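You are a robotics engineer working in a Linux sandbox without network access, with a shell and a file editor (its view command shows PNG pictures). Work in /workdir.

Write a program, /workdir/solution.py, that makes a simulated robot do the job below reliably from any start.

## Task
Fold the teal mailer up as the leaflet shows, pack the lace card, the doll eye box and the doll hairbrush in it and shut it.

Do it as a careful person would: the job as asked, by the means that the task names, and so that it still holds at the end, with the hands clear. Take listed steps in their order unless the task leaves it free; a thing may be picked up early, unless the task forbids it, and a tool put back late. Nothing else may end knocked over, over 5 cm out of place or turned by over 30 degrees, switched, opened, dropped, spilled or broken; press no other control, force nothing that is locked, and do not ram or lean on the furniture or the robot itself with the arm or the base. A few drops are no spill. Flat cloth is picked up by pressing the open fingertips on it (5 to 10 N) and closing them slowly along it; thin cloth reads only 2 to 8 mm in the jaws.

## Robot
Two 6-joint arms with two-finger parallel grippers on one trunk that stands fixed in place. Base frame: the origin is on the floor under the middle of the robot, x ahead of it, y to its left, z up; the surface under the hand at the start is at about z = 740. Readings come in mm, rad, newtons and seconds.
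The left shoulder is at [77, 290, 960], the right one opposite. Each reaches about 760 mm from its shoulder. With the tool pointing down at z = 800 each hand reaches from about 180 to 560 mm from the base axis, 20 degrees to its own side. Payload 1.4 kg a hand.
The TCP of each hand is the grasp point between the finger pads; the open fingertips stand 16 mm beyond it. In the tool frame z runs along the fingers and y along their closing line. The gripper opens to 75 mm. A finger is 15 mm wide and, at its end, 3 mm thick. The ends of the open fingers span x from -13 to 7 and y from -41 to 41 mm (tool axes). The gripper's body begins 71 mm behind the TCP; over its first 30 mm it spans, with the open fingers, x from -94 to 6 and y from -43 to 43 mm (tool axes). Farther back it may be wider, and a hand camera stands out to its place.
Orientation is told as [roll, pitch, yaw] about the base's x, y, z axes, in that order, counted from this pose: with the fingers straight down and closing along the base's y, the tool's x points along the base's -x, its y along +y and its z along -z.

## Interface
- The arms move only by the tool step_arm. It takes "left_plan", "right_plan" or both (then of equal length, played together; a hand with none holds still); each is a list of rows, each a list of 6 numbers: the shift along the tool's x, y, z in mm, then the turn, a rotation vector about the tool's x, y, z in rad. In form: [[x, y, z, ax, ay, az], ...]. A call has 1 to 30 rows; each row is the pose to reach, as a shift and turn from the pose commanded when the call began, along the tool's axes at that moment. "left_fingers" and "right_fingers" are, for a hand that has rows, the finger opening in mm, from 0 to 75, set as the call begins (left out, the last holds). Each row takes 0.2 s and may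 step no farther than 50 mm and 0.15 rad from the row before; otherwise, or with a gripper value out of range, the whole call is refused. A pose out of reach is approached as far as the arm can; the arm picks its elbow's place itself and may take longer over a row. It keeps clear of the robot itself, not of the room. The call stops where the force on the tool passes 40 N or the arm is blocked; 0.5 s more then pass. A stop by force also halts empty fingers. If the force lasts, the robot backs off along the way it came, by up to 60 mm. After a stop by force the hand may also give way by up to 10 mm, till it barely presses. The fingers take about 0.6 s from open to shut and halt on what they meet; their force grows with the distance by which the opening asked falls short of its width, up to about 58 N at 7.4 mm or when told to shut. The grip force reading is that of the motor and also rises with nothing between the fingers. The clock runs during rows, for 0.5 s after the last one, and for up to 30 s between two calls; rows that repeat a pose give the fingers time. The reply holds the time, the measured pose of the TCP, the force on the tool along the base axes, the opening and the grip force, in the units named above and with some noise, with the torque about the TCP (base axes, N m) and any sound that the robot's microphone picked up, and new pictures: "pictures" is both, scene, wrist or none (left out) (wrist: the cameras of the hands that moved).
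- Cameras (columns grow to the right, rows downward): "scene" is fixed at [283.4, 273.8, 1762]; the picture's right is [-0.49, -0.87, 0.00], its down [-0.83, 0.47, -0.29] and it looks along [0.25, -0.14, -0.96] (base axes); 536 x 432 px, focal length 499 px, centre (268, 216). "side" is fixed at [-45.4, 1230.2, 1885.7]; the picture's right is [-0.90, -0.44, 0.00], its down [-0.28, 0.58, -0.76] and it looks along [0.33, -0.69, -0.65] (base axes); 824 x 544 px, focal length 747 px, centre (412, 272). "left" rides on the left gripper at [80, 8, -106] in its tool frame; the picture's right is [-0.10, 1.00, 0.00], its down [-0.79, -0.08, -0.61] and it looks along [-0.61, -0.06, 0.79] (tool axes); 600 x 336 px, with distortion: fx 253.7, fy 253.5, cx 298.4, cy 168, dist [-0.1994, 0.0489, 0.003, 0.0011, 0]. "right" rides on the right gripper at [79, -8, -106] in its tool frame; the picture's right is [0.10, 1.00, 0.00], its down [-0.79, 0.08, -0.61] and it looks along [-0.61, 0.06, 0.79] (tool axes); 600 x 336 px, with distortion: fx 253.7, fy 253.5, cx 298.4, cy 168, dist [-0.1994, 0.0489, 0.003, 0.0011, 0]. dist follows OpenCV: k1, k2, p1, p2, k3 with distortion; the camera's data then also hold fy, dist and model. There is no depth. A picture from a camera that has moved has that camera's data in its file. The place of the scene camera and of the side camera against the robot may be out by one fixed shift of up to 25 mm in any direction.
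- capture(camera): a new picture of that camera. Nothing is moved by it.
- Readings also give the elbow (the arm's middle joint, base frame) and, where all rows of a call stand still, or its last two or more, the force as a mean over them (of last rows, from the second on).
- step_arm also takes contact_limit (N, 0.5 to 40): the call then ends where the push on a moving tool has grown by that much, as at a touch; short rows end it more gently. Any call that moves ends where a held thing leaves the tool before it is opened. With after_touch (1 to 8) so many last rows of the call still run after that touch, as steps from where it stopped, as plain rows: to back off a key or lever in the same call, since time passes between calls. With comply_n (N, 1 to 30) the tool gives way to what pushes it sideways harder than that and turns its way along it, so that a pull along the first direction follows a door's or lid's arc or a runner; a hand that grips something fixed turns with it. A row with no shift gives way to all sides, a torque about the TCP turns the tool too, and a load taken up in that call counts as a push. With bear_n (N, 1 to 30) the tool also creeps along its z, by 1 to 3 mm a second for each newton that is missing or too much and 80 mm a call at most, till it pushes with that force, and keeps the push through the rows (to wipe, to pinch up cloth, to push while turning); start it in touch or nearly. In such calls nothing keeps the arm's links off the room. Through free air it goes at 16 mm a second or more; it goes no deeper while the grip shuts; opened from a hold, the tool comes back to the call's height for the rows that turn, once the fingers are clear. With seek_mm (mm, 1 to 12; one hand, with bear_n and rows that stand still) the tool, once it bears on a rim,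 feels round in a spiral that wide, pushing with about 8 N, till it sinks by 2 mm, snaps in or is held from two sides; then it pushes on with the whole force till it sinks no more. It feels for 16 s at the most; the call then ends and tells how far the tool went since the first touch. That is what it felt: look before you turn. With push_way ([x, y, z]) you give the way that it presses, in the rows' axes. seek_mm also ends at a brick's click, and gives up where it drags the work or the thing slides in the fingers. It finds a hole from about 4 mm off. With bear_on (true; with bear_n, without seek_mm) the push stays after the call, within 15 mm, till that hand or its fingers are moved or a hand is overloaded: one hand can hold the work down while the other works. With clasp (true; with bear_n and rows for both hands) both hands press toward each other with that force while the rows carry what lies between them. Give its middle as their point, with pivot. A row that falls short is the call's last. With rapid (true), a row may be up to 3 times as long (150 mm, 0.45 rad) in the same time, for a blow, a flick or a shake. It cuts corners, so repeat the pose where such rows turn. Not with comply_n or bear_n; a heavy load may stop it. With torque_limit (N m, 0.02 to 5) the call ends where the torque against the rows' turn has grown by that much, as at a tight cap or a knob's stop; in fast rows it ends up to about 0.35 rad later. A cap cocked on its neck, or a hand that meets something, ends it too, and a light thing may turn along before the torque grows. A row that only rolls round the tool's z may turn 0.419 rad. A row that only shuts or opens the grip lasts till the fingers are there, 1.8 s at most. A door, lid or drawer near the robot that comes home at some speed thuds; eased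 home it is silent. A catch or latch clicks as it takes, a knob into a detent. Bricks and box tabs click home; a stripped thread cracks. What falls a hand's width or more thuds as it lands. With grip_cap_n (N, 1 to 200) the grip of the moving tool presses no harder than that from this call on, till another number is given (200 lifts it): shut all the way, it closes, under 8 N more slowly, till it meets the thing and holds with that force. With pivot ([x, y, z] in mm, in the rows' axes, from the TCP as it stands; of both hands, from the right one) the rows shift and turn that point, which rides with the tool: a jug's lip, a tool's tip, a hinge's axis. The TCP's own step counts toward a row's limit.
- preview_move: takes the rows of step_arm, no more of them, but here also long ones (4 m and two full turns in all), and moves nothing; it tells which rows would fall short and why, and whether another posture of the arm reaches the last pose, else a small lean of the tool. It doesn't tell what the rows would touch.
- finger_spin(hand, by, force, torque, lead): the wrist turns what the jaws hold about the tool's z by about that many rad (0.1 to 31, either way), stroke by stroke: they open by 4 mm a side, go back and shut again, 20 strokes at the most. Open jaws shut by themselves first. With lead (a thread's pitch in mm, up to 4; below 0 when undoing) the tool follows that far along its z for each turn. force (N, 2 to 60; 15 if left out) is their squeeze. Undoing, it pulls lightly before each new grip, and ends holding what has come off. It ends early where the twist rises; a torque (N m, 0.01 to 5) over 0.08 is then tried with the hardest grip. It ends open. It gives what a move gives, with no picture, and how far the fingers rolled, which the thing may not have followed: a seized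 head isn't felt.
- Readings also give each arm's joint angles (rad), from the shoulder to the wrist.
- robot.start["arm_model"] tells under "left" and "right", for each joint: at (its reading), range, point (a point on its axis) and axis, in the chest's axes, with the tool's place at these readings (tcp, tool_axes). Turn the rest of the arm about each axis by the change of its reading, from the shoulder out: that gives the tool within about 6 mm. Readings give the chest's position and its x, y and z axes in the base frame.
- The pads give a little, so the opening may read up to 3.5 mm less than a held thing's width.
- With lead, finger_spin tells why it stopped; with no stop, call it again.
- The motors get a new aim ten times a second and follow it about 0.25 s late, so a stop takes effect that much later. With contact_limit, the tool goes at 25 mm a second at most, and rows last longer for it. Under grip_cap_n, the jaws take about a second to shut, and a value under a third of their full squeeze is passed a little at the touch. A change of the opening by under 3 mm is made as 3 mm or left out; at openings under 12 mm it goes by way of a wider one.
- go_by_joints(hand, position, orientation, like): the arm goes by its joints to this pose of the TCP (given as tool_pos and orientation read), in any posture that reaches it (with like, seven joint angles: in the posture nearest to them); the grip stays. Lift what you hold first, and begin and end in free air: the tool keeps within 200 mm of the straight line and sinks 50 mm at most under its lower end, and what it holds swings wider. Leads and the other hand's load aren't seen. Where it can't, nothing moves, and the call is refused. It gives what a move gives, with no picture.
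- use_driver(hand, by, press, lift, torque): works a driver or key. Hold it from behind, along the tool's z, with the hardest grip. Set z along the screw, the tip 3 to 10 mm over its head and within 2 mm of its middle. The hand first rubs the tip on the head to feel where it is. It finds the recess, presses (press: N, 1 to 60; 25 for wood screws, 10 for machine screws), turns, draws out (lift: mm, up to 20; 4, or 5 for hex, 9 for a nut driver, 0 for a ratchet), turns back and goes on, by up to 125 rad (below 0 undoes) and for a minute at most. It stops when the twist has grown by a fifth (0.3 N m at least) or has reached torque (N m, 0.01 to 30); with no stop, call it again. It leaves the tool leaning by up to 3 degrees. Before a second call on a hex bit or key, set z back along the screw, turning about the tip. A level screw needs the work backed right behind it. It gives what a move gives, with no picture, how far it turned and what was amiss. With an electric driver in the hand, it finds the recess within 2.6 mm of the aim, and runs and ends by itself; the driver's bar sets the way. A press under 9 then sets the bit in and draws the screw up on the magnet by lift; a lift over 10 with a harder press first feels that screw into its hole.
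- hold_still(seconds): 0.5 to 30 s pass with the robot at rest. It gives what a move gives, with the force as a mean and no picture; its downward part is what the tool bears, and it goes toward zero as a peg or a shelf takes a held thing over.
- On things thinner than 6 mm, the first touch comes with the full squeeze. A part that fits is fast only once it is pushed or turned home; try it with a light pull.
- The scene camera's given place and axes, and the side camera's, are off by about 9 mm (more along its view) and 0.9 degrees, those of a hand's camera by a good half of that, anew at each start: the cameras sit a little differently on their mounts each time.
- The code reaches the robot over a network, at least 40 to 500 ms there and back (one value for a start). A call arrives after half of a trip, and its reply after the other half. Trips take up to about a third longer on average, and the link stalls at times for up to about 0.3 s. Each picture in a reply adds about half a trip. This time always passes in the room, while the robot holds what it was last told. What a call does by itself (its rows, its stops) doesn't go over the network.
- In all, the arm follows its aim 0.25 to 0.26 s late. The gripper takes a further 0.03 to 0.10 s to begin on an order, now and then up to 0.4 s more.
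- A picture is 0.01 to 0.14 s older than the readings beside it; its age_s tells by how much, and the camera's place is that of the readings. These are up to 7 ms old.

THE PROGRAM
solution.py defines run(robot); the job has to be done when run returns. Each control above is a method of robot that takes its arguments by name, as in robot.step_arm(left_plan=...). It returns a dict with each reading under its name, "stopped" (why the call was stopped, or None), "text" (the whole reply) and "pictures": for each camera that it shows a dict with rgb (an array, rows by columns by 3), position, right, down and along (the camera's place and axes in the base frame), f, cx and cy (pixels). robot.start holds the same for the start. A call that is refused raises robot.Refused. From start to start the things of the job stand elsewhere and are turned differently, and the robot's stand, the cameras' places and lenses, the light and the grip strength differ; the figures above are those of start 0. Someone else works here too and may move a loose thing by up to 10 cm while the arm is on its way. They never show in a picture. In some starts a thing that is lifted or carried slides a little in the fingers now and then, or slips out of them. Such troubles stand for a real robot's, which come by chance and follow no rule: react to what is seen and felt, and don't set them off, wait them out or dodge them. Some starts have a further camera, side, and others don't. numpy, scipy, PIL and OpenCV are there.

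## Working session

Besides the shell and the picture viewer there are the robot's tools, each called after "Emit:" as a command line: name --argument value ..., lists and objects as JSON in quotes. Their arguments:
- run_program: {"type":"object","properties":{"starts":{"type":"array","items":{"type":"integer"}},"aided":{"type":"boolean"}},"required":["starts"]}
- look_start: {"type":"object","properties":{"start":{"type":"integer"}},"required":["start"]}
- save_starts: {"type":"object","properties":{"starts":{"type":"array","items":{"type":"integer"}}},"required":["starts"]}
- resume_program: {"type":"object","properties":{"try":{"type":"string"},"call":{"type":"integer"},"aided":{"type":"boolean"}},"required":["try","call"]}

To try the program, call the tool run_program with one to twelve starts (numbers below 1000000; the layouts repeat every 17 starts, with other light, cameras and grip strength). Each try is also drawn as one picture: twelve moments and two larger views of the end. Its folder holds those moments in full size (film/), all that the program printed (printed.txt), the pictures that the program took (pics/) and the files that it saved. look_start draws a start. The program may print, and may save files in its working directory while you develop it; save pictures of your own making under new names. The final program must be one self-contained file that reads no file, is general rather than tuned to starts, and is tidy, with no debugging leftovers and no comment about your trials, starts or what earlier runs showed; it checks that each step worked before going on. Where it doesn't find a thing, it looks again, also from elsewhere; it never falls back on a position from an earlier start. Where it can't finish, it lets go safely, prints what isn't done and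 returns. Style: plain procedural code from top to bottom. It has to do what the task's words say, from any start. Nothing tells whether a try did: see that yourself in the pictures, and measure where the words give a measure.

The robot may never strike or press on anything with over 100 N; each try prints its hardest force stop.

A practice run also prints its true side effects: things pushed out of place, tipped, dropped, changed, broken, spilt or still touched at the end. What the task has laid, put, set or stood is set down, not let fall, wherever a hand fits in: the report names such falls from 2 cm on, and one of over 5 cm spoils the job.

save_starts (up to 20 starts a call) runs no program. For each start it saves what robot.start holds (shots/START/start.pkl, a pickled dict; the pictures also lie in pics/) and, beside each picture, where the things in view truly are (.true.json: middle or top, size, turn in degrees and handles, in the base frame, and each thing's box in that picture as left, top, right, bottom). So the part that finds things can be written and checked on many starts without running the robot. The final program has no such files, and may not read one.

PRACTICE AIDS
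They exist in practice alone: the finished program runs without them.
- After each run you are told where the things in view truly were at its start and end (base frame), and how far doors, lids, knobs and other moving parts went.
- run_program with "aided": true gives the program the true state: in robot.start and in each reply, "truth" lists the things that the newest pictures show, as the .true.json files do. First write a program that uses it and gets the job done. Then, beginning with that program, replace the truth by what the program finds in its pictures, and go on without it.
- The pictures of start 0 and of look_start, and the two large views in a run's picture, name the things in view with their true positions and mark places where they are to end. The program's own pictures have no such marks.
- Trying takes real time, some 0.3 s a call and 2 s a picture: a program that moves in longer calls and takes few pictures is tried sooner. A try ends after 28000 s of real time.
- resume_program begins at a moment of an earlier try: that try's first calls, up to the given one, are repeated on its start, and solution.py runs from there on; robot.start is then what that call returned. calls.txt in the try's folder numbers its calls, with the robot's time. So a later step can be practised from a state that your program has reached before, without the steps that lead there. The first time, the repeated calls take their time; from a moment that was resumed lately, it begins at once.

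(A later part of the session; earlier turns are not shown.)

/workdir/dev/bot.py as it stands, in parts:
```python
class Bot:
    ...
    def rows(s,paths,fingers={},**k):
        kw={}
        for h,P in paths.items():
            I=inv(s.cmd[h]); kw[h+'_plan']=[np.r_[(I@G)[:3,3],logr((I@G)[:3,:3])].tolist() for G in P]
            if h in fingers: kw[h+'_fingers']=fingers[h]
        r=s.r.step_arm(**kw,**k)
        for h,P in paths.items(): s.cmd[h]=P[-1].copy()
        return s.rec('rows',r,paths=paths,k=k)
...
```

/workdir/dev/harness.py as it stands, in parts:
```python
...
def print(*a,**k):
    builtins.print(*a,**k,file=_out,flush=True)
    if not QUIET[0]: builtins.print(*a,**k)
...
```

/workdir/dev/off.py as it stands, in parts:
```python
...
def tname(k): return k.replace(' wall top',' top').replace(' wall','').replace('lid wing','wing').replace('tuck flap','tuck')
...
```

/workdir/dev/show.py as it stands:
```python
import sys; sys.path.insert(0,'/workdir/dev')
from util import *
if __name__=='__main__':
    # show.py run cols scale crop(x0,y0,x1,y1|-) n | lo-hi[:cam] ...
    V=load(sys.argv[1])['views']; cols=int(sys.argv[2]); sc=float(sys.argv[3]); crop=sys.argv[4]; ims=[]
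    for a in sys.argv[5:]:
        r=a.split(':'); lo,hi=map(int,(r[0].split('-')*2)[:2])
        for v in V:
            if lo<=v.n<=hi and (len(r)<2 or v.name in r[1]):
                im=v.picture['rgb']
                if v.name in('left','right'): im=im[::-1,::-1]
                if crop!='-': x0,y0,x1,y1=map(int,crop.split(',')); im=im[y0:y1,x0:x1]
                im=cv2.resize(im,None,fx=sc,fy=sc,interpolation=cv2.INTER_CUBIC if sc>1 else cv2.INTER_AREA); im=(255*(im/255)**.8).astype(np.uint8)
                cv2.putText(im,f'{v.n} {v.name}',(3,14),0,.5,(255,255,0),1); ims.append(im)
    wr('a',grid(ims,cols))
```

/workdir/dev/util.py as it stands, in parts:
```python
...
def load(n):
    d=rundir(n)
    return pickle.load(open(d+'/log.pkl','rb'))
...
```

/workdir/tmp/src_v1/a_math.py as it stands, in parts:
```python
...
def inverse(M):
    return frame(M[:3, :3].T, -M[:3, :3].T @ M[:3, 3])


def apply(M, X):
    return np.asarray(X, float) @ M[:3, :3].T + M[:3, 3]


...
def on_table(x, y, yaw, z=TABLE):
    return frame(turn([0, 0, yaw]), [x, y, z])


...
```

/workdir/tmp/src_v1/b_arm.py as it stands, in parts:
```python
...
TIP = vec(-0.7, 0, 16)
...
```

```bash
cd /workdir && cat src/d_vision3.py src/e_start.py; grep -l "left the tool" runs/1[12]*/printed.txt runs/1[12]*/out.txt 2>/dev/null | head -30
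```

```text
# ---------------------------------------------------------------- finding the things and the furniture

def oblong(first, last, half):
    return vec([(first, -half), (last, -half), (last, half), (first, half)])


def oval(middle, long, short):
    angles = np.linspace(0, 2 * np.pi, 16, endpoint=False)
    return np.c_[middle + long * np.cos(angles), short * np.sin(angles)]


# Each thing's parts: outline, bottom, top, and the colours of top and sides relative to the table's.
TAN, WHITE, PURPLE, BROWN = vec(1.25, 1, 0.68), vec(1.3, 1.3, 1.27), vec(0.38, 0.3, 0.52), vec(0.6, 0.46, 0.32)
LOOKS = {"lace card": [(oblong(-38, 38, 20), 6, 8, TAN, 0.7 * TAN), (oblong(-28, 28, 21.5), 0, 14, WHITE, 0.75 * WHITE),
                       (oblong(-6.5, 6.5, 22), 0, 16, PURPLE, PURPLE)],
         "doll eye box": [(oblong(-26, 26, 20), 0, 16, vec(1.4, 1.38, 1.3), 0.8 * PURPLE), (oval(0, 18, 9), 16, 16, 0.9 * WHITE, WHITE)],
         "doll hairbrush": [(oblong(-47, 0, 6.5), 0, 12, TAN, 0.75 * TAN), (oval(22, 25, 17), 0, 8, TAN, 0.75 * TAN),
                            (oval(22, 18, 11), 8, 14, BROWN, BROWN)]}
UNDERSIDES = {"lace card": LOOKS["lace card"], "doll eye box": [(oblong(-26, 26, 20), 0, 16, 1.25 * PURPLE, 0.8 * PURPLE)],
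              "doll hairbrush": LOOKS["doll hairbrush"][:2]}
SIZES = {"lace card": (76, 44), "doll eye box": (52, 40), "doll hairbrush": (94, 34)}
THING_MIDDLE, SURE = TABLE + 8, 0.55


def contrast(ratios):
    """Colours relative to the table's, as logarithms in which hue counts for more than brightness."""
    logs = np.log(ratios)
    level = logs.mean(-1, keepdims=True)
    return np.clip(level, -0.7, 0.3) + 2.5 * (logs - level)


def contrast_map(view, corner, size, pitch):
    """The contrast to the table on the plane through the things' middles; 0 where that is hidden, teal or furniture."""
    rgb, clear = [from_above(view, image, corner, size, THING_MIDDLE, pitch)
                  for image in (view.picture["rgb"] + np.float32(4), view.free * (view.tint < 0.22))]
    x, y = np.meshgrid(*[corner[i] + np.arange(0, size[i], pitch) - S.station[i] for i in (0, 1)], indexing="ij")
    clear = (clear > 0.9) & (x > TABLE_EDGE + 3) & (x < 285) & ((y > np.where(x > 185, 68, 30)) | ((abs(x - 85) < 90) & (abs(y + 145) < 105)))
    if clear.sum() < 50:
        return 0 * rgb
    rough = contrast(np.maximum(rgb, 4) / np.median(rgb[clear], axis=0))
    bare = (clear & (abs(rough).max(2) < 0.2)).astype(np.float32)[..., None]
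    table, weight = [cv2.blur(image, (int(90 / pitch),) * 2) for image in (rough * bare, bare)]
    return ((rough - table / (weight[..., None] + 0.05)) * clear[..., None]).astype(np.float32)


def thing_picture(parts, yaw, parallax, pitch, blur):
    """How a thing should look in a contrast map, and the patch of the map by which that is judged."""
    half = int((58 + 9 * abs(parallax).max()) / pitch)
    image = np.zeros((2 * half + 1, 2 * half + 1, 3), np.float32)
    for z in range(0, 17, 2):
        for outline, bottom, top, top_colour, side_colour in parts:
            if bottom <= z <= top:
                cells = (outline @ turn([0, 0, yaw])[:2, :2].T + (z - 8) * parallax) / pitch + half
                colour = contrast(top_colour if z == top else side_colour).tolist()
                cv2.fillPoly(image, [np.round(16 * cells[:, ::-1]).astype(np.int32)], colour, shift=4)
    patch = cv2.dilate(image.any(2).astype(np.float32), cv2.getStructuringElement(cv2.MORPH_ELLIPSE, (1 + 2 * int(7 / pitch),) * 2))
    return cv2.GaussianBlur(image, (0, 0), blur / pitch), patch


def match_thing(view, name, middle, reach, yaws, pitch, taken):
    """How well (up to 1) a thing fits a view near a point, but not at taken ones, and at which place (x, y, yaw)."""
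    sight = vec(*middle[:2], THING_MIDDLE) - view.camera[:3, 3]
    parallax, blur = np.clip(sight[:2] / -sight[2], -3, 3), np.linalg.norm(sight) / view.picture["f"]
    corner = vec(middle[:2]) - reach - 62 - 9 * abs(parallax).max()
    seen = contrast_map(view, corner, 2 * (middle[:2] - corner), pitch)
    for place in taken:
        cv2.circle(seen, ((place[:2] - corner)[::-1] / pitch).astype(int).tolist(), int(38 / pitch), (0, 0, 0), -1)
    best = -1, None
    for yaw, parts in product(yaws, [LOOKS[name]] + [UNDERSIDES[name]] * (name in S.dropped)):
        image, patch = thing_picture(parts, yaw, parallax, pitch, blur)
        energy = cv2.matchTemplate((seen ** 2).sum(2), patch, cv2.TM_CCORR) + (image ** 2).sum()
        _, fit, _, (column, row) = cv2.minMaxLoc(2 * cv2.matchTemplate(seen, image, cv2.TM_CCORR) / energy)
        if fit > best[0]:
            best = fit, vec(*(corner + pitch * (vec(row, column) + len(image) // 2)), yaw)
    return best


def best_match(view, name, middle, reach, taken=()):
    yaws = np.radians(np.arange(0, 360 if name == "doll hairbrush" else 180, 15))
    place = match_thing(view, name, middle, reach, yaws, 2.5, taken)[1]
    return match_thing(view, name, place, 8, place[2] + np.radians(np.arange(-12, 13, 2)), 1.0, taken)


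def locate_thing(view, name, middle, reach):
    """The best fit of a thing, and its place, where none of the other things fits better."""
    taken = []
    for _ in LOOKS:
        fit, place = best_match(view, name, middle, reach, taken)
        if fit < SURE or all(best_match(view, rival, place, 8, taken)[0] < fit for rival in LOOKS if rival != name):
            return fit, place
        taken.append(place)
    return 0, place


# The table's front edge and the other work (boxes with a rounded skin), counted from the middle of the nearer row of red hair strips.
TABLE_EDGE = -225
FURNITURE = [((-174, -38, 0), (174, 33, 27), 0), ((-80, -142, 87), (-80, -142, 87), 73), ((-205, -190, 0), (-20, -95, 70), 0),
             ((178, -360, 0), (330, 70, 130), 0), ((212, -360, 0), (330, 70, 280), 0), ((272, 232, 0), (400, 663, 280), 0),
             ((-174, -326, 0), (174, -250, 27), 0)]


def locate_station(views):
    """The middle of the row of red strips that has no other to its left, and how well it was seen."""
    corner, size, pitch, red, seen = vec(100, -700), (750, 1000), 3.0, 0, 0.01
    for view in views:
        rgb = view.picture["rgb"].astype(np.float32)
        red += from_above(view, (rgb[..., 0] > 1.7 * rgb[..., 1] + 5) * view.free, corner, size, TABLE + 18, pitch)
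        seen += from_above(view, view.free, corner, size, TABLE + 18, pitch)
    row = np.zeros((141, 121), np.float32)
    for x in np.arange(-140, 141, 56):
        for y, weight in ((0, 1), (288, -1)):
            cv2.ellipse(row, (12 + round(y / pitch), 70 + round(x / pitch)), (8, 5), 0, 0, 360, weight, -1)
    _, fit, _, (column, line) = cv2.minMaxLoc(cv2.matchTemplate(red / seen, cv2.GaussianBlur(row, (0, 0), 2), cv2.TM_CCORR))
    return corner + pitch * vec(line + 70, column + 12), fit / (row > 0).sum()


# ---------------------------------------------------------------- getting ready

PARKED = {hand: frame(turn([0, 0, 0.5 * s]) @ turn([0, -0.25, 0]) @ DOWN, [230, 430 * s, 1020]) for hand, s in SIDES.items()}


def begin(robot):
    S.robot, S.reply, S.stand, S.clicks, S.caution, S.aside = robot, robot.start, np.zeros(6), 0, 0, np.zeros(3)
    S.arms = {hand: make_arm(robot.start, hand) for hand in HANDS}
    S.fixed_cameras, S.obstacles, S.things, S.packed, S.dropped, S.working = {}, [], {}, [], set(), "right"
    S.mailer = make_mailer(400, 150, 0)
    for hand in HANDS:
        S.arms[hand].goal = read_pose(robot.start, hand)


def park(hand):
    here = true_pose(hand)
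    jump(hand, frame(here[:3, :3], [*here[:2, 3], max(here[2, 3], 1000)]))
    travel(hand, PARKED[hand], 75)


def find_blank(scene):
    """Finds the flat blank roughly: in the scene camera's view, or else with the left hand's."""
    for lookout in (None, (370, 330, 90, 0), (370, 180, 90, 0)):
        for view in views_from("left", [lookout]) if lookout else [scene]:
            place, fit = search_mailer(view, np.radians(np.arange(-60, 61, 3)))
            if fit > 0.6:
                S.mailer.place = place
                return
    raise Trouble("the blank was not found")


def viewpoints(hand, count):
    """Varied poses of a hand from which its camera sees much of the blank, in a short order."""
    arm, room, random, chosen = S.arms[hand], surroundings(hand), np.random.default_rng(len(S.sightings)), []
    middle = spot(40, 0, 0)
    middle = middle + unit(arm.points[0] - middle) * (1, 1, 0) * np.clip(np.hypot(*(arm.points[0] - middle)[:2]) - 510, 0, 130)
    for _ in range(300 * count):
        place = middle + random.uniform((-130, -200, 70), (60, 200, 190))
        heading = np.arctan2(*(place - arm.points[0])[1::-1])
        R = turn([0, 0, heading + random.uniform(-1.6, 1.6)]) @ turn([*random.uniform(-0.6, 0.6, 2), 0]) @ DOWN
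        pose = frame(R, place)
        eye, sight = apply(pose, [80, 0, -106]), R @ vec(-0.4, 0, 0.9)
        if sight[2] > -0.65 or np.linalg.norm(eye + sight * (TABLE - eye[2]) / sight[2] - middle) > 110 or place[0] > 560:
            continue
        q, miss = motor_angles(hand, pose, arm.q)
        if miss < 0.5 and min((q - arm.usable[:, 0]).min(), (arm.usable[:, 1] - q).min()) > 0.15 and room(q, 75) > 35:
            chosen.append((q[5], pose))
        if len(chosen) == count:
            break
    return [pose for _, pose in sorted(chosen, key=lambda c: c[0])]


def learn_arm(hand):
    """Looks at the flat blank from many poses and calibrates the arm by it."""
    for count in (12, 6, 6):
        for number, pose in enumerate(viewpoints(hand, count)):
            if has_room(hand, pose):
                travel(hand, pose, 75 * (number % 2))
                call("hold_still", seconds=0.5)
                known = sum(s.hand == hand for s in S.sightings)
                if add_sighting(take_view(hand), wide=known < 4) and known in (0, 1, 3):
                    calibrate()
        if calibrate()[hand] >= 10:
            return travel(hand, PARKED[hand], 75)
    raise Trouble(f"the {hand} hand's pictures of the blank do not agree")


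def learn_robot():
    """Calibrates both arms and the scene camera on the flat blank, which has to lie still meanwhile."""
    S.sightings, S.stand = [], np.zeros(6)
    for hand in HANDS:
        S.arms[hand].errors = ARM_GUESS.copy()
        park(hand)
    before = take_view("scene")
    find_blank(before)
    for hand in HANDS:
        learn_arm(hand)
    cameras = [locate_camera(view, S.mailer, FIXED_SPREAD, (30, 20, 12, 6, 3, 3))[0] for view in (before, take_view("scene"))]
    corners = apply(on_table(*S.mailer.place), np.pad(PANELS["floor"].outline, ((0, 0), (0, 1))))
    if abs(project(before.picture, cameras[0], corners) - project(before.picture, cameras[1], corners)).max() > 2:
        raise Trouble("the blank has been moved")
    S.fixed_cameras["scene"] = cameras[1]


def survey_table():
    """Finds the other work on the table, which is to be kept clear of, and the things."""
    views = [take_view("scene")] + views_from("right", LOOKOUTS[:3])
    S.station, fit = locate_station(views)
    if fit < 0.3:
        raise Trouble("the other work on the table was not made out")
    S.obstacles = [(vec(low) + (*S.station, TABLE), vec(high) + (*S.station, TABLE), skin) for low, high, skin in FURNITURE]
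    find_things(LOOKS, views)


def get_ready():
    for step in (learn_robot, survey_table):
        for tries_left in (2, 1, 0):
            try:
                step()
                break
            except Trouble as trouble:
                if not tries_left:
                    raise
                back_off(trouble)


runs/111_start141/printed.txt
runs/111_start141/out.txt
runs/112_start142/out.txt
runs/118_start161/out.txt
runs/129_start1015/out.txt
runs/129_start1017/out.txt
```

```bash
cd /workdir && for f in runs/111_start141 runs/112_start142 runs/118_start161 runs/129_start1015 runs/129_start1017; do echo == $f; grep -B2 -A4 "left the tool" $f/out.txt | cut -c1-260; done; tail -32 runs/129_start1017/out.txt | cut -c1-260; python3 dev/show.py 129.1017 3 0.9 - 893-895 897-912:right
```

```text
== runs/111_start141
  SOUND 1160 heard: thud
  DROP 1161 doll hairbrush 0.3 from 524 -109 845 -> [513.0, -127.0, 748.0] -108.0 0 1161
  at 1161 ['put_in', 'travel'] Backing off: injected: the thing left the tool
pack t2317 (381 69 2) off -4 4 0 s97 Ltop=94/83 Linner=90/96 Rtop=104/85 Rinner=82/95 ck 1172
  find rush:r31(-5 206 -164) rush:s88(-4 3 1)
  pick[1180] c0.0 p29 t180 w14 rush:r89(-4 8 -1)
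  SOUND 1182 heard: thud
  DROP 1183 doll hairbrush 0.72 from 431 17 848 -> [420.0, 5.0, 748.0] -164.0 0 1183
  at 1183 ['put_in', 'travel'] Backing off: injected: the thing left the tool
pack t2372 (364 154 16) off -4 3 0 s31,27,89 Ltop=94/83 Linner=90/96 RFear=84/90 RBear=84/90 Rtop=104/85 Rinner=81/95 ck 1194
  find rush:r90(-4 5 1) rush:s89(-4 3 1)
slide_box t2416 (390 71 0) off -3 4 0 s96 Ltop=94/82 Linner=90/97 RFear=84/90 Rtop=105/85 Rinner=81/95 ck 1219
  find rush:r82(-2 4 -5)
--
  SOUND 1319 heard: thud
  DROP 1320 doll hairbrush 0.6 from 440 -44 845 -> [442.0, -58.0, 748.0] -164.0 0 1320
  at 1320 ['put_in', 'travel'] Backing off: injected: the thing left the tool
pack t2689 (385 107 8) off -3 3 0 s97 LBear=84/90 Ltop=95/82 Linner=90/97 RBear=84/90 Rtop=106/84 Rinner=79/96 ck 1331
  find rush:r88(-4 3 -1) rush:s90(-6 3 1)
slide_box t2725 (386 72 -0) off -4 3 -0 s95 Ltop=95/82 Linner=90/97 RBear=84/90 Rtop=107/83 Rinner=78/97 ck 1354
  sure 1357 9 28
--
  pick[1426] c0.0 p29 t180 w14 rush:r89(-1 7 0)
  DROP 1430 doll hairbrush 0.85 from 408 39 843 -> [407.0, 36.0, 767.0] 179.0 0 1430
  at 1430 ['put_in', 'travel'] Backing off: injected: the thing left the tool
pack t3042 (390 71 3) off -4 4 1 s96 Ltop=95/82 Linner=90/98 RFear=85/90 Rtop=108/83 Rinner=77/97 ck 1440
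  find rush:r42(-5 18 1) rush:s16(-3 3 -5) rush:r30(190 -435 -3) rush:r30(54 -31 -101) rush:r63(5 16 1)
  PACKED doll hairbrush True [('card', '394 122 751', 7.0, 0), (' box', '394 20 751', -175.0, 180), ('rush', '407 36 767', 179.0, 0)] box 394 67 741
hold_for_ t3097 (392 85 -5) off -5 3 1 s94 Ltop=95/82 RFear=85/90 Rtop=108/83 Rinner=77/98 ck -
== runs/112_start142
pack t1390 (388 80 -2) off -6 1 -0 s96 LFear=84/90 LBear=83/90 Ltop=96/88 RBear=84/90 ck 842
  pick[849] c0.0 p29 t0 w40  box:r77(-8 -1 -2)
  at 850 ['put_in', 'travel', 'send'] Backing off: stopped in row 8 (right hand): the held thing left the tool; the commanded pose is now the measured one
pack t1429 (387 79 -2) off -7 -0 -0 s97 LBear=83/90 Ltop=96/88 ck 861
  find  box:r11(-361 42 78)  box:s47(-160 -305 63)  box:r76(0 2 4)
  pick[874] c2.0 p29 t270 w41  box:r77(9 17 6)  box:r77(3 8 -88)  box:r79(6 7 -86)
  at 874 ['put_aside', 'pick_up', 'pick_up'] Backing off: the fingers did not close on the doll eye box
== runs/118_start161
  find card:r2(-319 63 68) card:s72(-3 7 -2)  box:r0(-356 138 15)  box:s77(-3 8 0) rush:r1(-284 229 -34) rush:s76(0 7 0)
  pick[146] c3.9 p40 t195 w35 card:r63(0 6 -2)
  at 146 ['put_aside', 'pick_up', 'pick_up', 'follow', 'send'] Backing off: stopped in row 8 (right hand): the held thing left the tool; the commanded pose is now the measured one
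clear_way t286 (355 187 -11) off -3 5 -0 s95  ck 158
  find card:r2(-317 70 54) card:s72(-3 8 1)  box:r0(-356 145 13)  box:s77(-3 8 0) rush:r0(-273 218 -115) rush:s77(0 6 2)
  pick[169] c1.8 p29 t180 w45 card:r70(-1 6 -1)
clear_way t343 (355 188 -11) off -3 6 0 s95  ck 186
== runs/129_start1015
pack t1212 (382 69 0) off -9 0 0 s95 RBear=84/90 Rtop=97/90 ck 747
  pick[757] c1.5 p36 t165 w0 rush:r88(-3 -1 2) rush:r87(-7 4 -2)
  at 757 ['put_aside', 'pick_up', 'pick_up', 'follow', 'send'] Backing off: stopped in row 8 (right hand): the held thing left the tool; the commanded pose is now the measured one
pack t1251 (382 69 0) off -9 0 0 s94 RBear=84/90 Rtop=97/90 ck 768
  find rush:r35(-67 185 -171) rush:s88(-8 0 0)
  pick[780] c0.0 p29 t180 w14 rush:r86(-5 7 0)
pack t1315 (387 71 -0) off -9 1 1 s95 RBear=84/90 Rtop=98/90 ck 798
== runs/129_start1017
  find card:r57(-7 -0 -3) card:s37(-67 255 -33)
  pick[883] c0.0 p29 t0 w44 card:r74(-2 -5 -3)
  at 884 ['put_in', 'travel', 'send'] Backing off: stopped in row 6 (right hand): the held thing left the tool; the commanded pose is now the measured one
pack t1733 (386 73 -0) off -2 -6 -1 s95 Ltop=97/88 ck 896
  find card:r45(-115 44 -11) card:s37(-47 322 -3) card:r65(-7 -3 -5)
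approach t1787 (386 73 -0) off -2 -6 -1 s97 Ltop=97/88 ck 913
  find card:r46(-115 46 -11) card:s37(-47 323 -3) card:r63(-6 -2 -3)
fold_side t1277 (400 117 -3) off -2 -6 -1 s98 RFear=86/87 RBear=86/87 ck 668
  SOUND 716 heard: click, click
fold t1401 (403 117 -3) off -1 -6 -1 s98 Ltop=95/88 Router=91/90 Rtop=91/91 Rinner=90/89 raise_~5 roll_i~6 ck 737
slide_box t1444 (385 73 0) off -2 -7 -1 s97 Ltop=96/88 ck 761
  pick[771] c5.4 p40 t30 w47 card:r66(-2 -3 -1)
pack t1502 (382 90 1) off -2 -5 -1 s95 Ltop=96/88 ck 787
  find card:r55(-6 1 -3) card:s34(-74 164 -17) card:r73(-3 -8 -2)
slide_box t1555 (386 73 -0) off -2 -6 -1 s96 Ltop=96/88 ck 813
  pick[824] c3.0 p29 t30 w45 card:r55(-1 -10 3) card:r67(-3 -3 -2) card:r70(-3 -4 -2)
pack t1610 (386 73 -0) off -2 -6 -1 s95 Ltop=97/88 ck 841
  find card:r53(-8 2 2) card:s37(-74 254 -36) card:r68(-3 -8 -2)
  pick[854] c0.0 p29 t0 w44 card:r75(-3 -6 0)
pack t1675 (386 73 -0) off -2 -6 -1 s97 Ltop=97/88 ck 871
  find card:r57(-7 -0 -3) card:s37(-67 255 -33)
  pick[883] c0.0 p29 t0 w44 card:r74(-2 -5 -3)
  at 884 ['put_in', 'travel', 'send'] Backing off: stopped in row 6 (right hand): the held thing left the tool; the commanded pose is now the measured one
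pack t1733 (386 73 -0) off -2 -6 -1 s95 Ltop=97/88 ck 896
  find card:r45(-115 44 -11) card:s37(-47 322 -3) card:r65(-7 -3 -5)
approach t1787 (386 73 -0) off -2 -6 -1 s97 Ltop=97/88 ck 913
  find card:r46(-115 46 -11) card:s37(-47 323 -3) card:r63(-6 -2 -3)
approach t1841 (386 73 -0) off -2 -6 -1 s95 Ltop=97/88 ck 930
  find card:r46(-117 45 -10) card:s36(-47 328 -8) card:r63(-6 -3 -4)
approach t1895 (386 73 -0) off -2 -6 -1 s97 Ltop=98/88 ck 947
  find card:r45(-118 44 -10) card:s37(-48 327 -8) card:r63(-6 -2 -2)
approach t1950 (386 73 -0) off -2 -6 -1 s94 Ltop=98/88 ck 964
  find card:r46(-116 29 -16) card:s37(-47 310 -14) card:r51(-115 27 -17) card:r47(-141 126 20) card:r50(291 189 -63) card:r34(19 107 84)
  at 977 ['approach', 'find_things', 'find_things'] Backing off: the lace card was not found
pack t1998 (386 73 -0) off -2 -6 -1 s96 Ltop=98/88 ck 985
  find card:r46(-116 28 -16) card:s37(-47 310 -14) card:r52(-115 27 -17) card:r48(-140 127 20) card:r49(291 188 -59) card:r34(18 108 82)
  at 998 ['do_job', 'do_job', 'pack', 'pack', 'is_on_table', 'find_things', 'find_things'] Backing off: the lace card was not found
Not finished: the lace card was not found
real 1338 cpu 149 sim 2038.0
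```

View /workdir/tmp/a.png

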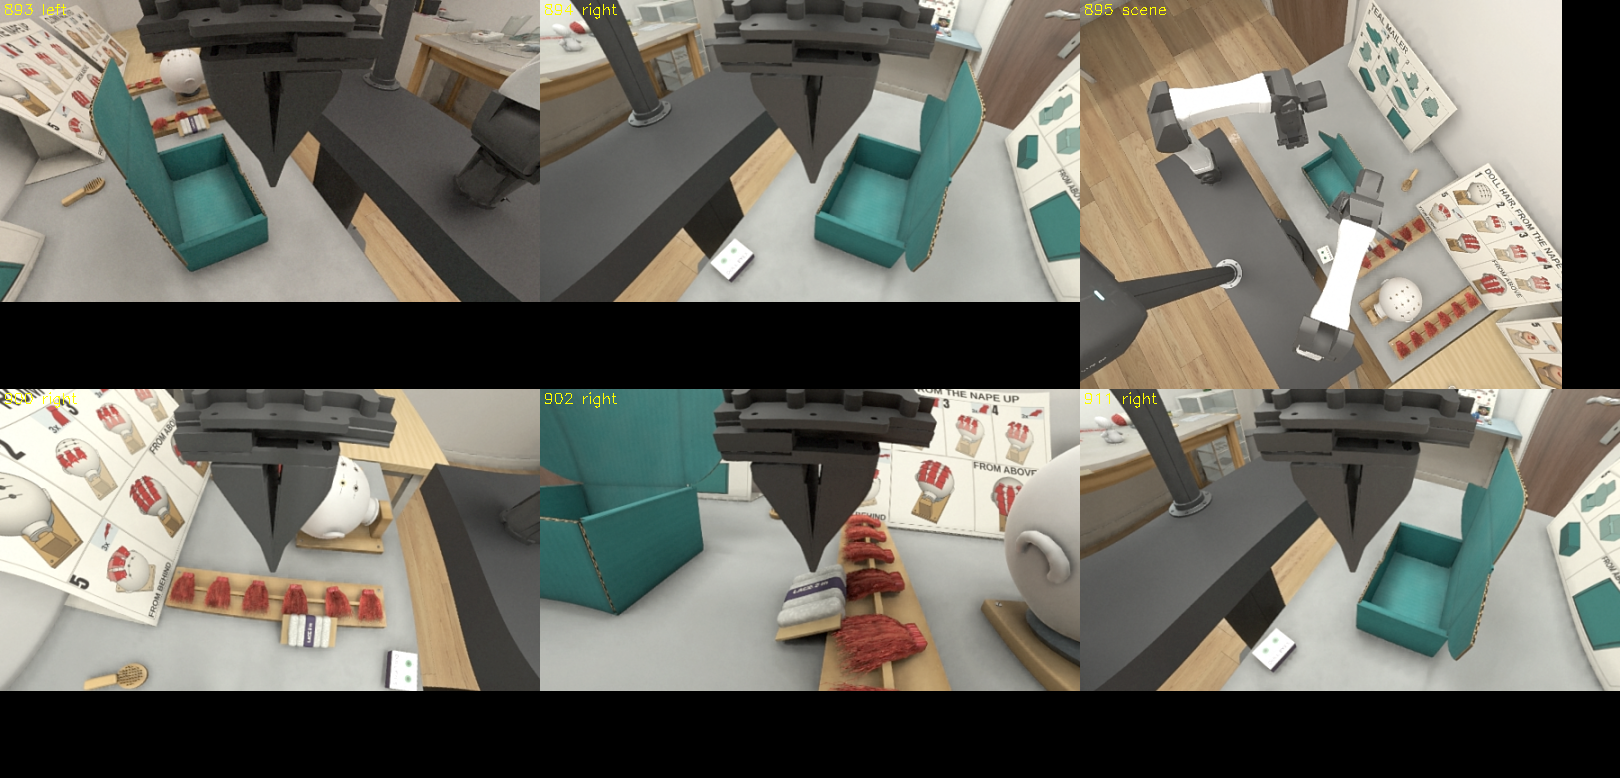

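```bash
cd /workdir && python3 dev/tr.py 129.1017 900 912 lace_card | cut -c20-; python3 dev/tr.py 129.1017 950 965 lace_card | cut -c20-; cat dev/tr.py; cat tmp/q4.py
```

```text
0 F0 0 0 | r 367 -167 45 w0 F3 1 0 | 388 79 741 y1 lace card=374 -163 757 
0 F0 0 -1 | r 368 -165 28 w0 F-2 -2 6 | 388 79 741 y1 lace card=375 -163 757 
0 F0 0 0 | r 372 -162 26 w0 F-4 1 16 | 388 79 741 y1 lace card=375 -163 757 
0 F0 1 0 | r 398 -100 8 w0 F-2 -3 1 | 388 79 741 y1 lace card=374 -165 757 
0 F-1 0 -1 | r 399 -99 37 w0 F0 -1 -4 | 388 79 741 y1 lace card=374 -165 757 
0 F0 1 -3 | r 399 -99 37 w0 F0 0 -2 | 388 79 741 y1 lace card=374 -165 757 
0 F1 0 -1 | r 345 -88 228 w0 F-4 -1 -3 | 388 79 741 y1 lace card=374 -165 757 
0 F0 1 -2 | r 345 -88 228 w0 F-5 -2 -2 | 388 79 741 y1 lace card=374 -165 757 
0 F0 1 -1 | r 420 -170 207 w0 F0 0 0 | 388 79 741 y1 lace card=376 -165 757 
0 F1 0 0 | r 369 -168 45 w0 F2 1 -1 | 388 79 741 y1 lace card=376 -165 757 
0 F0 0 -1 | r 371 -166 28 w0 F-2 0 6 | 388 79 741 y1 lace card=376 -165 757 
0 F1 0 0 | r 374 -164 25 w0 F-4 -2 14 | 388 79 741 y1 lace card=376 -164 757 
0 F1 0 0 | r 399 -102 8 w0 F-3 -3 1 | 388 79 741 y1 lace card=375 -148 762 
0 F0 0 -1 | r 399 -102 35 w0 F-1 0 -2 | 388 79 741 y1 lace card=375 -148 762 
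0 F0 0 1 | r 399 -102 35 w0 F0 -1 -2 | 388 79 741 y1 lace card=375 -148 762 
0 F0 0 1 | r 345 -87 229 w0 F-4 -2 -3 | 388 79 741 y1 lace card=375 -148 762 
0 F0 -1 0 | r 346 -88 229 w0 F-3 -2 -2 | 388 79 741 y1 lace card=375 -148 762 
0 F-1 -1 2 | r 346 -88 229 w0 F-2 -1 -1 | 388 79 741 y1 lace card=375 -148 762 
0 F0 0 0 | r 357 -134 223 w0 F-4 -2 -1 | 388 79 741 y1 lace card=375 -148 762 
# tr.py run lo hi names... : true place and angles call by call
exec(open('/workdir/dev/off.py').read())
L=load(sys.argv[1]); lo,hi=int(sys.argv[2]),int(sys.argv[3]); names=[a.replace('_',' ') for a in sys.argv[4:]]
I=lambda x:' '.join('%d'%round(v) for v in x)
for e in L['log']:
    if lo<=e['n']<=hi and e['name']!='capture':
        T={tname(t['name'].replace('teal mailer ','')):t for t in e['r'].get('truth',[])}; m=T.get('teal mailer'); r=e['r']
        print(e['n'],*[f"{h[0]} {I(apply(e['true'][h],TIP)-(0,0,740))} w{r[h+'_grip_width']:.0f} F{I(r[h+'_contact_force'])} |" for h in HANDS],(I(m['centre'])+' y%d'%(m['yaw']+90)+(' t%s'%m['tilt'] if m.get('tilt') else '')) if m else '-',*[f"{k}={T[k].get('now',0):.0f}" if 'now' in T[k] else f"{k}={I(T[k]['centre'])}" for k in names if k in T],'CLICK'*r['text'].count('click'))
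exec(open('/workdir/dev/off.py').read())
I=lambda x:' '.join('%3d'%round(v) for v in x)
for run in sys.argv[2:]:
    L=load(run); log=L['log']
    # hover view: the last 'right' view before the left clicks that is followed by scene with right opening 75
    vs=[v for v in L['views'] if v.name=='right' and v.openings['right']>70 and 70<v.mailer.angles['left outer'] and v.mailer.angles['right outer']<25 and apply(v.hands['right'],TIP)[2]<860]
    if not vs: print(run,'none'); continue
    n0=vs[0].n; place=[v for v in L['views'] if v.n>n0+1][0].mailer.place
    print(run,n0,I(place[:2]))
    T={}; rows=[]
    for e in log:
        if n0-1<=e['n']<=n0+45:
            T.update({tname(t['name'].replace('teal mailer ','')):t for t in e['r'].get('truth',[])} if 'tname' in globals() else {t['name'].replace('teal mailer ','').replace(' wall',''):t for t in e['r'].get('truth',[])})
            if e['name']=='capture': continue
            r=e['r']; tip=apply(inverse(on_table(*place)),apply(e['true']['right'],TIP))
            fresh={t['name'].replace('teal mailer ','').replace(' wall','') for t in r.get('truth',[])}
            g=lambda k:('%3d'%T[k]['now']+(' ' if k in fresh else '?')) if k in T else '  - '
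            rows.append(f"   {e['n']} tip {I(tip)} w{r['right_grip_width']:.0f} F{I(r['right_contact_force'])} walls {g('front')}{g('back')} ears {g('right front ear')}{g('right back ear')}")
            if r['right_grip_width']<36.5 and sum('w35' in x or 'w36' in x for x in rows)>=3: break
    print('\n'.join(rows if sys.argv[1]=='all' else [rows[-15],rows[-11],rows[-7],rows[-2]]))
```

```bash
cd /workdir && sed -n '/ck 5[0-9][0-9]/,$p' runs/129_start1022/out.txt | cut -c1-230 | head -60; python3 tmp/q4.py all 129.1022 | cut -c1-200 | head -70
```

```text
fold t947 (392 117 -1) off -12 1 -0 s94 back=67/67 RBear=88/85 fold_e~5 ck 515
fold t1003 (392 117 -1) off -12 1 -0 s94 LFear=89/88 fold_e~12 ck 542
fold t1059 (392 116 -1) off -11 0 -0 s96 LBear=88/86 fold_e~5 ck 570
fold_side t1066 (392 116 -1) off -11 0 -0 s95 LFear=88/88 LBear=88/86 RFear=93/86 RBear=88/85 ck 577
  walls 602 shift 0 1 | 72 66 86 85 s97 tip 0 -96 102 true 71 -1 86 85
  at 622 ['fold_side', 'pull_walls_up', 'pull_ears', 'guide', 'guide'] Backing off: the right fingers are held up
fold t1157 (391 104 7) off -11 1 -0 s93 back=80/81 Lwing=22/21 Louter=48/48 Ltop=7/1 Linner=38/44 RFear=85/86 RBear=84/68 raise_~5 pull_e~41 ck 635
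fold_side t1166 (391 104 7) off -11 1 -0 s95 Ltop=7/1 Linner=38/44 RFear=89/86 RBear=68/68 ck 642
fold t1219 (391 104 7) off -11 1 -0 s94 back=71/72 Ltop=7/1 Linner=37/44 RBear=88/88 fold_e~5 ck 666
  walls 684 shift 0 0 | 67 72 86 89 s94 tip 1 -96 100 true 66 72 86 88
  at 705 ['fold_side', 'pull_walls_up', 'pull_ears', 'guide', 'guide'] Backing off: the right fingers are held up
fold t1304 (378 99 -0) off -11 1 -0 s94 front=77 Louter=52/52 Ltop=10/1 Linner=51/60 RFear=83/73 raise_~6 pull_e~30 ck 718
fold_side t1314 (378 99 -0) off -11 1 -0 s97 Ltop=10/1 Linner=51/60 RFear=74/73 RBear=87/88 ck 725
fold t1370 (378 99 -0) off -11 1 -0 s97 Ltop=10/1 Linner=51/60 RFear=95/90 fold_e~5 ck 749
  walls 767 shift -0 0 | 72 68 90 88 s96 tip -1 -96 100 true 71 68 90 88
  walls 789 shift 3 2 | 72 89 94 75 s79 tip -1 -102 57 true 72 -1 97 75
  walls 797 shift 4 1 | 72 83 90 88 s88 tip 1 -98 98 true 71 83 90 88
  walls 819 shift -2 1 | 93 85 81 87 s69 tip -3 -102 62 true 92 -1 81 87
  at 889 ['fold_side'] Backing off: the left side has not latched
fold t1617 (378 100 4) off -12 -0 -0 s96 front=79/77 back=81/81 LFear=94/88 Louter=51/53 Ltop=36/39 Linner=80/74 raise_~5 pull_e~15 releas~14 roll_i~7 ck 904
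fold_side t1626 (378 100 4) off -12 0 -0 s97 LFear=94/88 Linner=81/74 RFear=95/90 RBear=87/88 ck 911
  REACH 927 right  an: row 9 (row 9: the arm would meet the other arm; short by 10.0 mm and 0.0 rad)
  at 927 ['fold_side', 'lift_off', 'follow', 'send'] Backing off: the right arm was held back
  REACH 929 right  an: row 1 (row 1: the arm would meet the other arm; short by 14.0 mm and 0.017 rad)
Backing off: the right arm was held back
  REACH 931 left h n: row 5 (row 5: the arm would meet the other arm; short by 4.0 mm and 0.0 rad)
Backing off: the left arm was held back
fold t1690 (378 87 6) off -11 0 -0 s96 LFear=94/85 Louter=54/53 Linner=73/71 RFear=95/90 raise_~4 ck 945
fold_side t1698 (378 87 6) off -11 0 -0 s96 LFear=94/85 RFear=95/90 RBear=87/88 ck 952
  REACH 969 right  an: row 9 (row 9: the arm would meet the other arm; short by 12.0 mm and 0.0 rad)
  at 969 ['fold_side', 'lift_off', 'follow', 'send'] Backing off: the right arm was held back
  REACH 971 right  an: row 1 (row 1: the arm would meet the other arm; short by 14.0 mm and 0.017 rad)
Backing off: the right arm was held back
  REACH 972 left h n: row 1 (row 1: the arm would meet the other arm; short by 6.0 mm and 0.035 rad)
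Backing off: the left arm was held back
  REACH 974 right  an: row 1 (row 1: the arm would meet the other arm; short by 14.0 mm and 0.017 rad)
Backing off: the right arm was held back
  REACH 976 left h n: row 5 (row 5: the arm would meet the other arm; short by 10.0 mm and 0.0 rad)
Backing off: the left arm was held back
fold t1773 (378 75 7) off -12 2 -1 s95 LFear=94/85 Louter=54/53 raise_~3 ck 990
  at 990 ['do_job', 'do_job', 'fold'] Backing off: the mailer's left outer would not fold
Not finished: the mailer's left outer would not fold
real 1230 cpu 90 sim 1777.5
129.1022 603 393 117
   602 tip   0 -97 102 w75 F -4  -4  -1 walls  71   -  ears  86  84 
   605 tip   3 -97  80 w75 F  3   3   1 walls  71   -  ears  86  84 
   606 tip   4 -98  78 w75 F  3   3   0 walls  71   -  ears  86  84 
   607 tip   4 -98  80 w75 F -1   0  -2 walls  71   -  ears  86  84 
   608 tip   4 -97  82 w75 F -1  -1  -2 walls  71   -  ears  86  84 
   609 tip   3 -96  82 w75 F  4   4   0 walls  71   -  ears  86  84 
   610 tip   1 -97  75 w75 F -3  -2   3 walls  71?  -  ears  86  81 
   611 tip   1 -102  75 w75 F  3   4   5 walls  71?  -  ears  86  75 
   612 tip  -7 -108  69 w75 F -2   1   8 walls  71?  -  ears  86  65 
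   613 tip  -9 -111  69 w75 F -5  -3   6 walls  71?  -  ears  86  62 
   614 tip  -4 -105  68 w70 F -9  -6   4 walls  71?  -  ears  89  66 
   615 tip   1 -100  67 w66 F -1   0   6 walls  71?  -  ears  95  69 
   616 tip  -1 -101  64 w63 F  1   2   8 walls  71?  -  ears  96  67 
   617 tip   0 -101  64 w59 F -2  -1   6 walls  71?  -  ears  96  69 
   618 tip   0 -100  63 w55 F -2   0   6 walls  71?  -  ears  97  70 
   619 tip   0 -99  62 w51 F -1  -1   7 walls  71?  -  ears  97  70 
   620 tip   0 -101  60 w47 F  1   3   9 walls  71?  -  ears  96  68 
   621 tip   1 -101  59 w43 F -4  -4   7 walls  71?  -  ears  95  68 
   622 tip -14 -117  31 w39 F  2   1   2 walls  71?  -  ears 111  68 
   623 tip -14 -118  32 w59 F  0   0   0 walls  71?  -  ears 113  67 
   624 tip -10 -129 127 w59 F -1   0  -1 walls  66   -  ears  86  67 
   625 tip -10 -129 127 w59 F  0   0  -2 walls  66   -  ears  86  67 
   626 tip -10 -129 127 w59 F -1   0  -2 walls  66?  -  ears  86  67 
   627 tip  -9 -129 128 w59 F -1  -1  -2 walls  66   -  ears  86  67 
   628 tip  -9 -129 128 w59 F -1   0  -1 walls  66  81  ears  86  67 
   629 tip -21 -148 186 w59 F  0   0  -1 walls  66? 81? ears  86  67 
   630 tip -38 -162 229 w0 F  4   4   1 walls  66? 81? ears  86  67 
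   631 tip -38 -162 229 w0 F  3   3   2 walls  66? 81? ears  86  67 
   635 tip -38 -162 229 w0 F  3   3   2 walls  66? 81? ears  86  67 
   636 tip -38 -162 229 w0 F  3   3   1 walls  66? 81? ears  86  67 
   637 tip -38 -175 231 w0 F  3   2   2 walls  66? 81? ears  86  67 
   638 tip -38 -175 231 w0 F  4   3   0 walls  66? 81? ears  86  67 
   642 tip -38 -175 231 w0 F  3   3   2 walls  66? 81? ears  86  67 
   643 tip -38 -175 231 w0 F  3   3   1 walls  66  81  ears  86  67 
   645 tip -38 -175 231 w0 F  2   2   1 walls  66  81  ears  86  67 
   646 tip -38 -175 231 w0 F  2   2   2 walls  66  81  ears  86  67 
   647 tip  67 -161  39 w0 F  3   0   1 walls  66  81  ears  86  67 
   648 tip  67 -161  39 w0 F  0   0   1 walls  66  81  ears  86  67 
```

```bash
cd /workdir && cat > tmp/q10.py <<'EOF'
# all pulls of a run, compact
exec(open('/workdir/dev/off.py').read())
I=lambda x:','.join('%d'%round(v) for v in x)
for run in sys.argv[1:]:
    L=load(run); log=L['log']
    vs=[v for v in L['views'] if v.name=='right' and v.openings['right']>70 and 70<v.mailer.angles['left outer'] and v.mailer.angles['right outer']<25 and 825<apply(v.hands['right'],TIP)[2]<860]
    for v0 in vs:
        n0=v0.n; place=[v for v in L['views'] if v.n>n0+1][0].mailer.place
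        T={}; rows=[]; first=None
        for e in log:
            if n0-1<=e['n']<=n0+30:
                fresh={tname(t['name'].replace('teal mailer ','')):t for t in e['r'].get('truth',[])}; T.update(fresh)
                if e['n']==n0+1: first=[T.get(k,{}).get('now',-1) for k in('front','back','right front ear','right back ear')]
                if e['name']=='capture':
                    if e['n']>n0+5: break
                    continue
                r=e['r']; tip=apply(inverse(on_table(*place)),apply(e['true']['right'],TIP))
                if e['n']>n0: rows.append((tip,r['right_grip_width'],[T.get(k,{}).get('now',-1) for k in('right front ear','right back ear')]))
                if tip[2]<45: break
        k=next((i for i,r in enumerate(rows) if r[1]<73),len(rows))
        print(run,n0,I(first or []),'|',' '.join(f"{t[0]:.0f},{-t[1]:.0f},{t[2]:.0f}({I(a)})" for t,w,a in rows[max(k-4,0):k+2]+rows[k+3:k+11:2]))
EOF
python3 tmp/q10.py $(for s in $(seq 1012 1023); do echo 129.$s; done) $(for s in $(seq 154 165); do echo 118.$s; done) 2>&1 | cut -c1-250
```

```text
129.1012 551 69,-1,86,82 | -1,98,74(86,80) -1,99,74(86,80) -1,100,73(85,80) -2,98,73(85,80) -1,101,72(83,77) -2,101,71(82,76) -1,103,69(79,73) -1,103,67(79,74) -1,102,65(80,74) -1,101,63(81,76)
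129.1013 593 72,-1,87,86 | 2,98,75(87,85) 0,99,74(87,85) -0,98,74(87,85) -0,99,74(87,85) -1,99,73(86,85) -0,99,72(86,84) -0,100,71(85,84) -0,100,68(85,83) -0,100,66(85,83) -0,101,63(84,83)
129.1014 549 72,-1,89,85 | -2,97,73(89,85) -1,99,73(88,85) -1,99,73(87,85) -1,99,73(87,84) -0,98,71(88,85) -1,99,71(87,85) -1,100,68(85,83) -2,100,67(84,82) -2,103,64(82,80) -1,103,62(81,79)
129.1015 528 69,-1,86,83 | -0,96,74(86,81) -1,102,73(78,74) -1,102,73(78,74) -1,102,73(78,74) -2,102,72(78,74) -0,101,72(79,75) -0,101,69(79,75) -0,100,68(80,76) -2,99,66(79,76) -1,104,63(75,71)
129.1016 563 74,-1,88,87 | 1,95,75(88,88) 1,95,75(88,86) -0,96,74(88,86) -0,96,74(87,85) -0,97,73(87,85) -0,97,73(87,84) 0,99,71(83,81) -0,104,68(78,74) 1,104,66(78,74) 1,102,65(78,76)
129.1017 584 74,-1,87,87 | 3,96,75(87,86) 3,97,75(87,85) 2,100,74(87,82) -2,102,72(87,79) -2,102,72(86,78) -2,103,71(86,78) -1,102,69(87,79) -1,101,67(88,80) -0,101,65(88,81) 0,100,63(89,83)
129.1018 505 71,-1,86,85 | 1,97,74(86,84) -4,105,72(86,74) -4,104,72(86,74) -4,104,72(86,74) -4,104,71(86,75) -3,103,69(87,76) -2,102,68(88,77) -2,101,67(90,79) -2,101,64(90,79) -1,101,62(90,79)
129.1019 557 70,-1,85,84 | 1,96,75(85,83) -1,97,74(84,82) -2,98,74(84,80) -2,103,73(79,74) -2,104,72(77,72) -2,103,72(77,72) -0,103,70(78,73) -1,102,68(79,74) -1,101,66(80,76) -1,101,64(81,76)
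129.1020 517 68,-1,87,83 | 1,96,76(87,82) 1,97,76(87,82) -0,98,75(87,81) -1,99,75(87,80) -1,99,74(87,80) -0,99,73(86,80) 0,99,72(86,80) 0,100,70(86,79) 0,100,68(85,79) 1,102,65(83,77)
129.1021 609 72,-1,87,85 | 1,95,75(87,85) -0,96,75(87,83) -1,98,74(86,82) -1,98,73(86,81) -1,101,73(82,78) -1,100,72(82,78) 0,103,70(79,74) -0,103,67(78,73) -0,103,66(77,73) 0,102,64(78,75)
129.1022 603 71,-1,86,85 | 1,97,75(86,82) 1,102,75(86,75) -7,108,69(86,65) -9,111,69(86,62) -4,105,68(90,67) 1,100,67(95,69) -0,101,64(97,69) 0,99,62(97,71) 1,101,59(96,69)
129.1022 685 66,72,86,88 | -2,95,75(87,88) -2,98,75(83,88) -4,99,73(81,88) -4,100,74(81,88) 2,99,70(81,88) -1,101,71(79,88) -4,101,69(78,88) -16,105,58(69,100) -15,104,56(72,101) -9,106,37(75,117)
129.1022 768 71,68,90,88 | 1,95,74(90,88) -9,106,71(90,75) -8,107,71(90,73) -7,107,70(90,74) 2,99,70(98,79) -3,100,66(98,77) -2,102,64(98,76) -1,101,62(98,76) -1,102,59(98,75) -1,102,57(97,75)
129.1022 798 71,83,90,88 | -9,98,74(90,88) -6,100,73(89,88) -7,98,74(88,88) -10,100,72(86,88) -9,100,72(86,88) 0,98,69(87,88) -3,100,68(85,88) -2,101,65(84,88) -3,102,63(82,88) -4,103,61(81,87)
129.1023 540 70,-1,85,84 | 1,96,75(85,82) 1,96,75(85,82) -2,100,74(82,78) -1,100,73(81,77) -1,103,73(78,74) -1,103,72(78,73) -0,103,70(76,72) 0,103,68(77,73) -0,102,66(78,74) 0,101,64(78,74)
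118.154 637 71,-1,85,85 | 4,95,76(85,84) 2,97,75(85,82) -2,102,73(84,76) -2,103,73(82,74) -1,103,73(81,74) -0,103,72(81,73) 0,103,70(81,74) 1,102,68(83,75) 1,101,66(83,76) 1,102,64(83,76)
118.155 591 68,-1,84,84 | -0,96,75(82,82) -2,102,73(77,76) -2,103,73(76,75) -2,102,73(76,75) -1,102,73(75,74) -1,102,71(75,74) -1,102,70(74,74) -1,103,67(74,74) -1,105,64(71,71) -1,110,60(64,64)
118.156 516 74,-1,89,87 | 4,98,75(89,87) 3,97,75(89,87) 3,99,74(89,86) 1,97,73(89,87) -0,98,72(88,86) -0,99,71(87,85) -1,102,70(84,81) -0,102,68(83,80) -0,102,65(84,80) 1,101,63(84,82)
118.157 539 71,-1,85,84 | 3,97,75(85,82) 1,99,74(85,80) 1,99,74(85,80) -1,101,73(84,77) -1,101,72(84,77) -1,101,71(84,77) -0,101,69(84,77) 0,101,67(84,78) -0,101,66(84,78) -0,100,63(84,78)
118.158 523 66,-1,86,83 | -2,95,75(86,83) -1,97,74(84,81) 1,102,74(81,77) -2,100,73(81,77) -2,100,73(81,77) -2,100,72(81,77) -1,101,70(80,77) -2,101,68(80,76) -2,101,66(80,76) -2,101,63(78,75)
118.159 616 71,-1,84,84 | 2,96,74(84,84) 1,98,74(84,82) 1,98,74(84,82) -3,102,72(83,78) -3,102,71(83,76) -2,103,71(82,76) -1,102,69(83,77) -1,101,67(83,78) -0,101,65(83,78) -0,101,63(83,78)
118.160 597 73,-1,88,87 | -1,96,74(88,87) -2,100,73(83,83) -2,100,72(83,83) -2,101,72(81,81) -2,102,71(80,80) -2,102,70(80,80) -1,102,68(79,79) -0,103,67(79,80) -1,101,64(80,80) -1,101,62(80,80)
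118.161 587 72,-1,87,87 | 2,96,74(87,86) 1,96,74(87,86) -0,96,73(87,86) -1,97,73(86,85) -1,98,73(86,84) -1,98,71(85,84) -1,100,70(83,82) -1,101,67(82,80) -1,103,65(79,77) -0,103,63(79,77)
118.162 539 69,-1,86,81 | 1,95,75(86,81) -2,101,74(86,75) -2,104,72(86,72) -2,105,72(86,71) -3,104,71(86,71) -3,103,71(86,72) -2,102,70(88,74) -1,101,67(90,75) -1,100,65(90,76) -1,100,62(91,77)
118.163 542 68,-1,85,84 | -0,96,75(85,84) -1,99,75(85,82) -2,100,74(85,81) -4,102,73(85,78) -4,102,72(85,78) -3,101,72(86,78) -2,101,70(86,79) -1,100,69(87,80) -1,100,66(88,80) -1,100,63(88,81)
118.164 550 73,-1,88,86 | 0,96,73(88,85) 1,97,74(87,85) 0,99,73(84,82) -0,100,73(82,79) 0,102,71(81,78) -1,101,71(80,77) -1,102,69(80,77) -1,102,67(80,77) -1,102,64(79,77) -0,102,62(80,78)
118.165 528 70,-1,87,83 | -1,96,74(87,83) -1,97,74(86,83) -1,98,74(86,83) -1,100,73(83,79) -1,100,72(82,78) -1,101,71(82,78) -1,101,69(80,77) -1,103,67(79,75) -1,102,64(79,76) -1,102,62(79,76)
```

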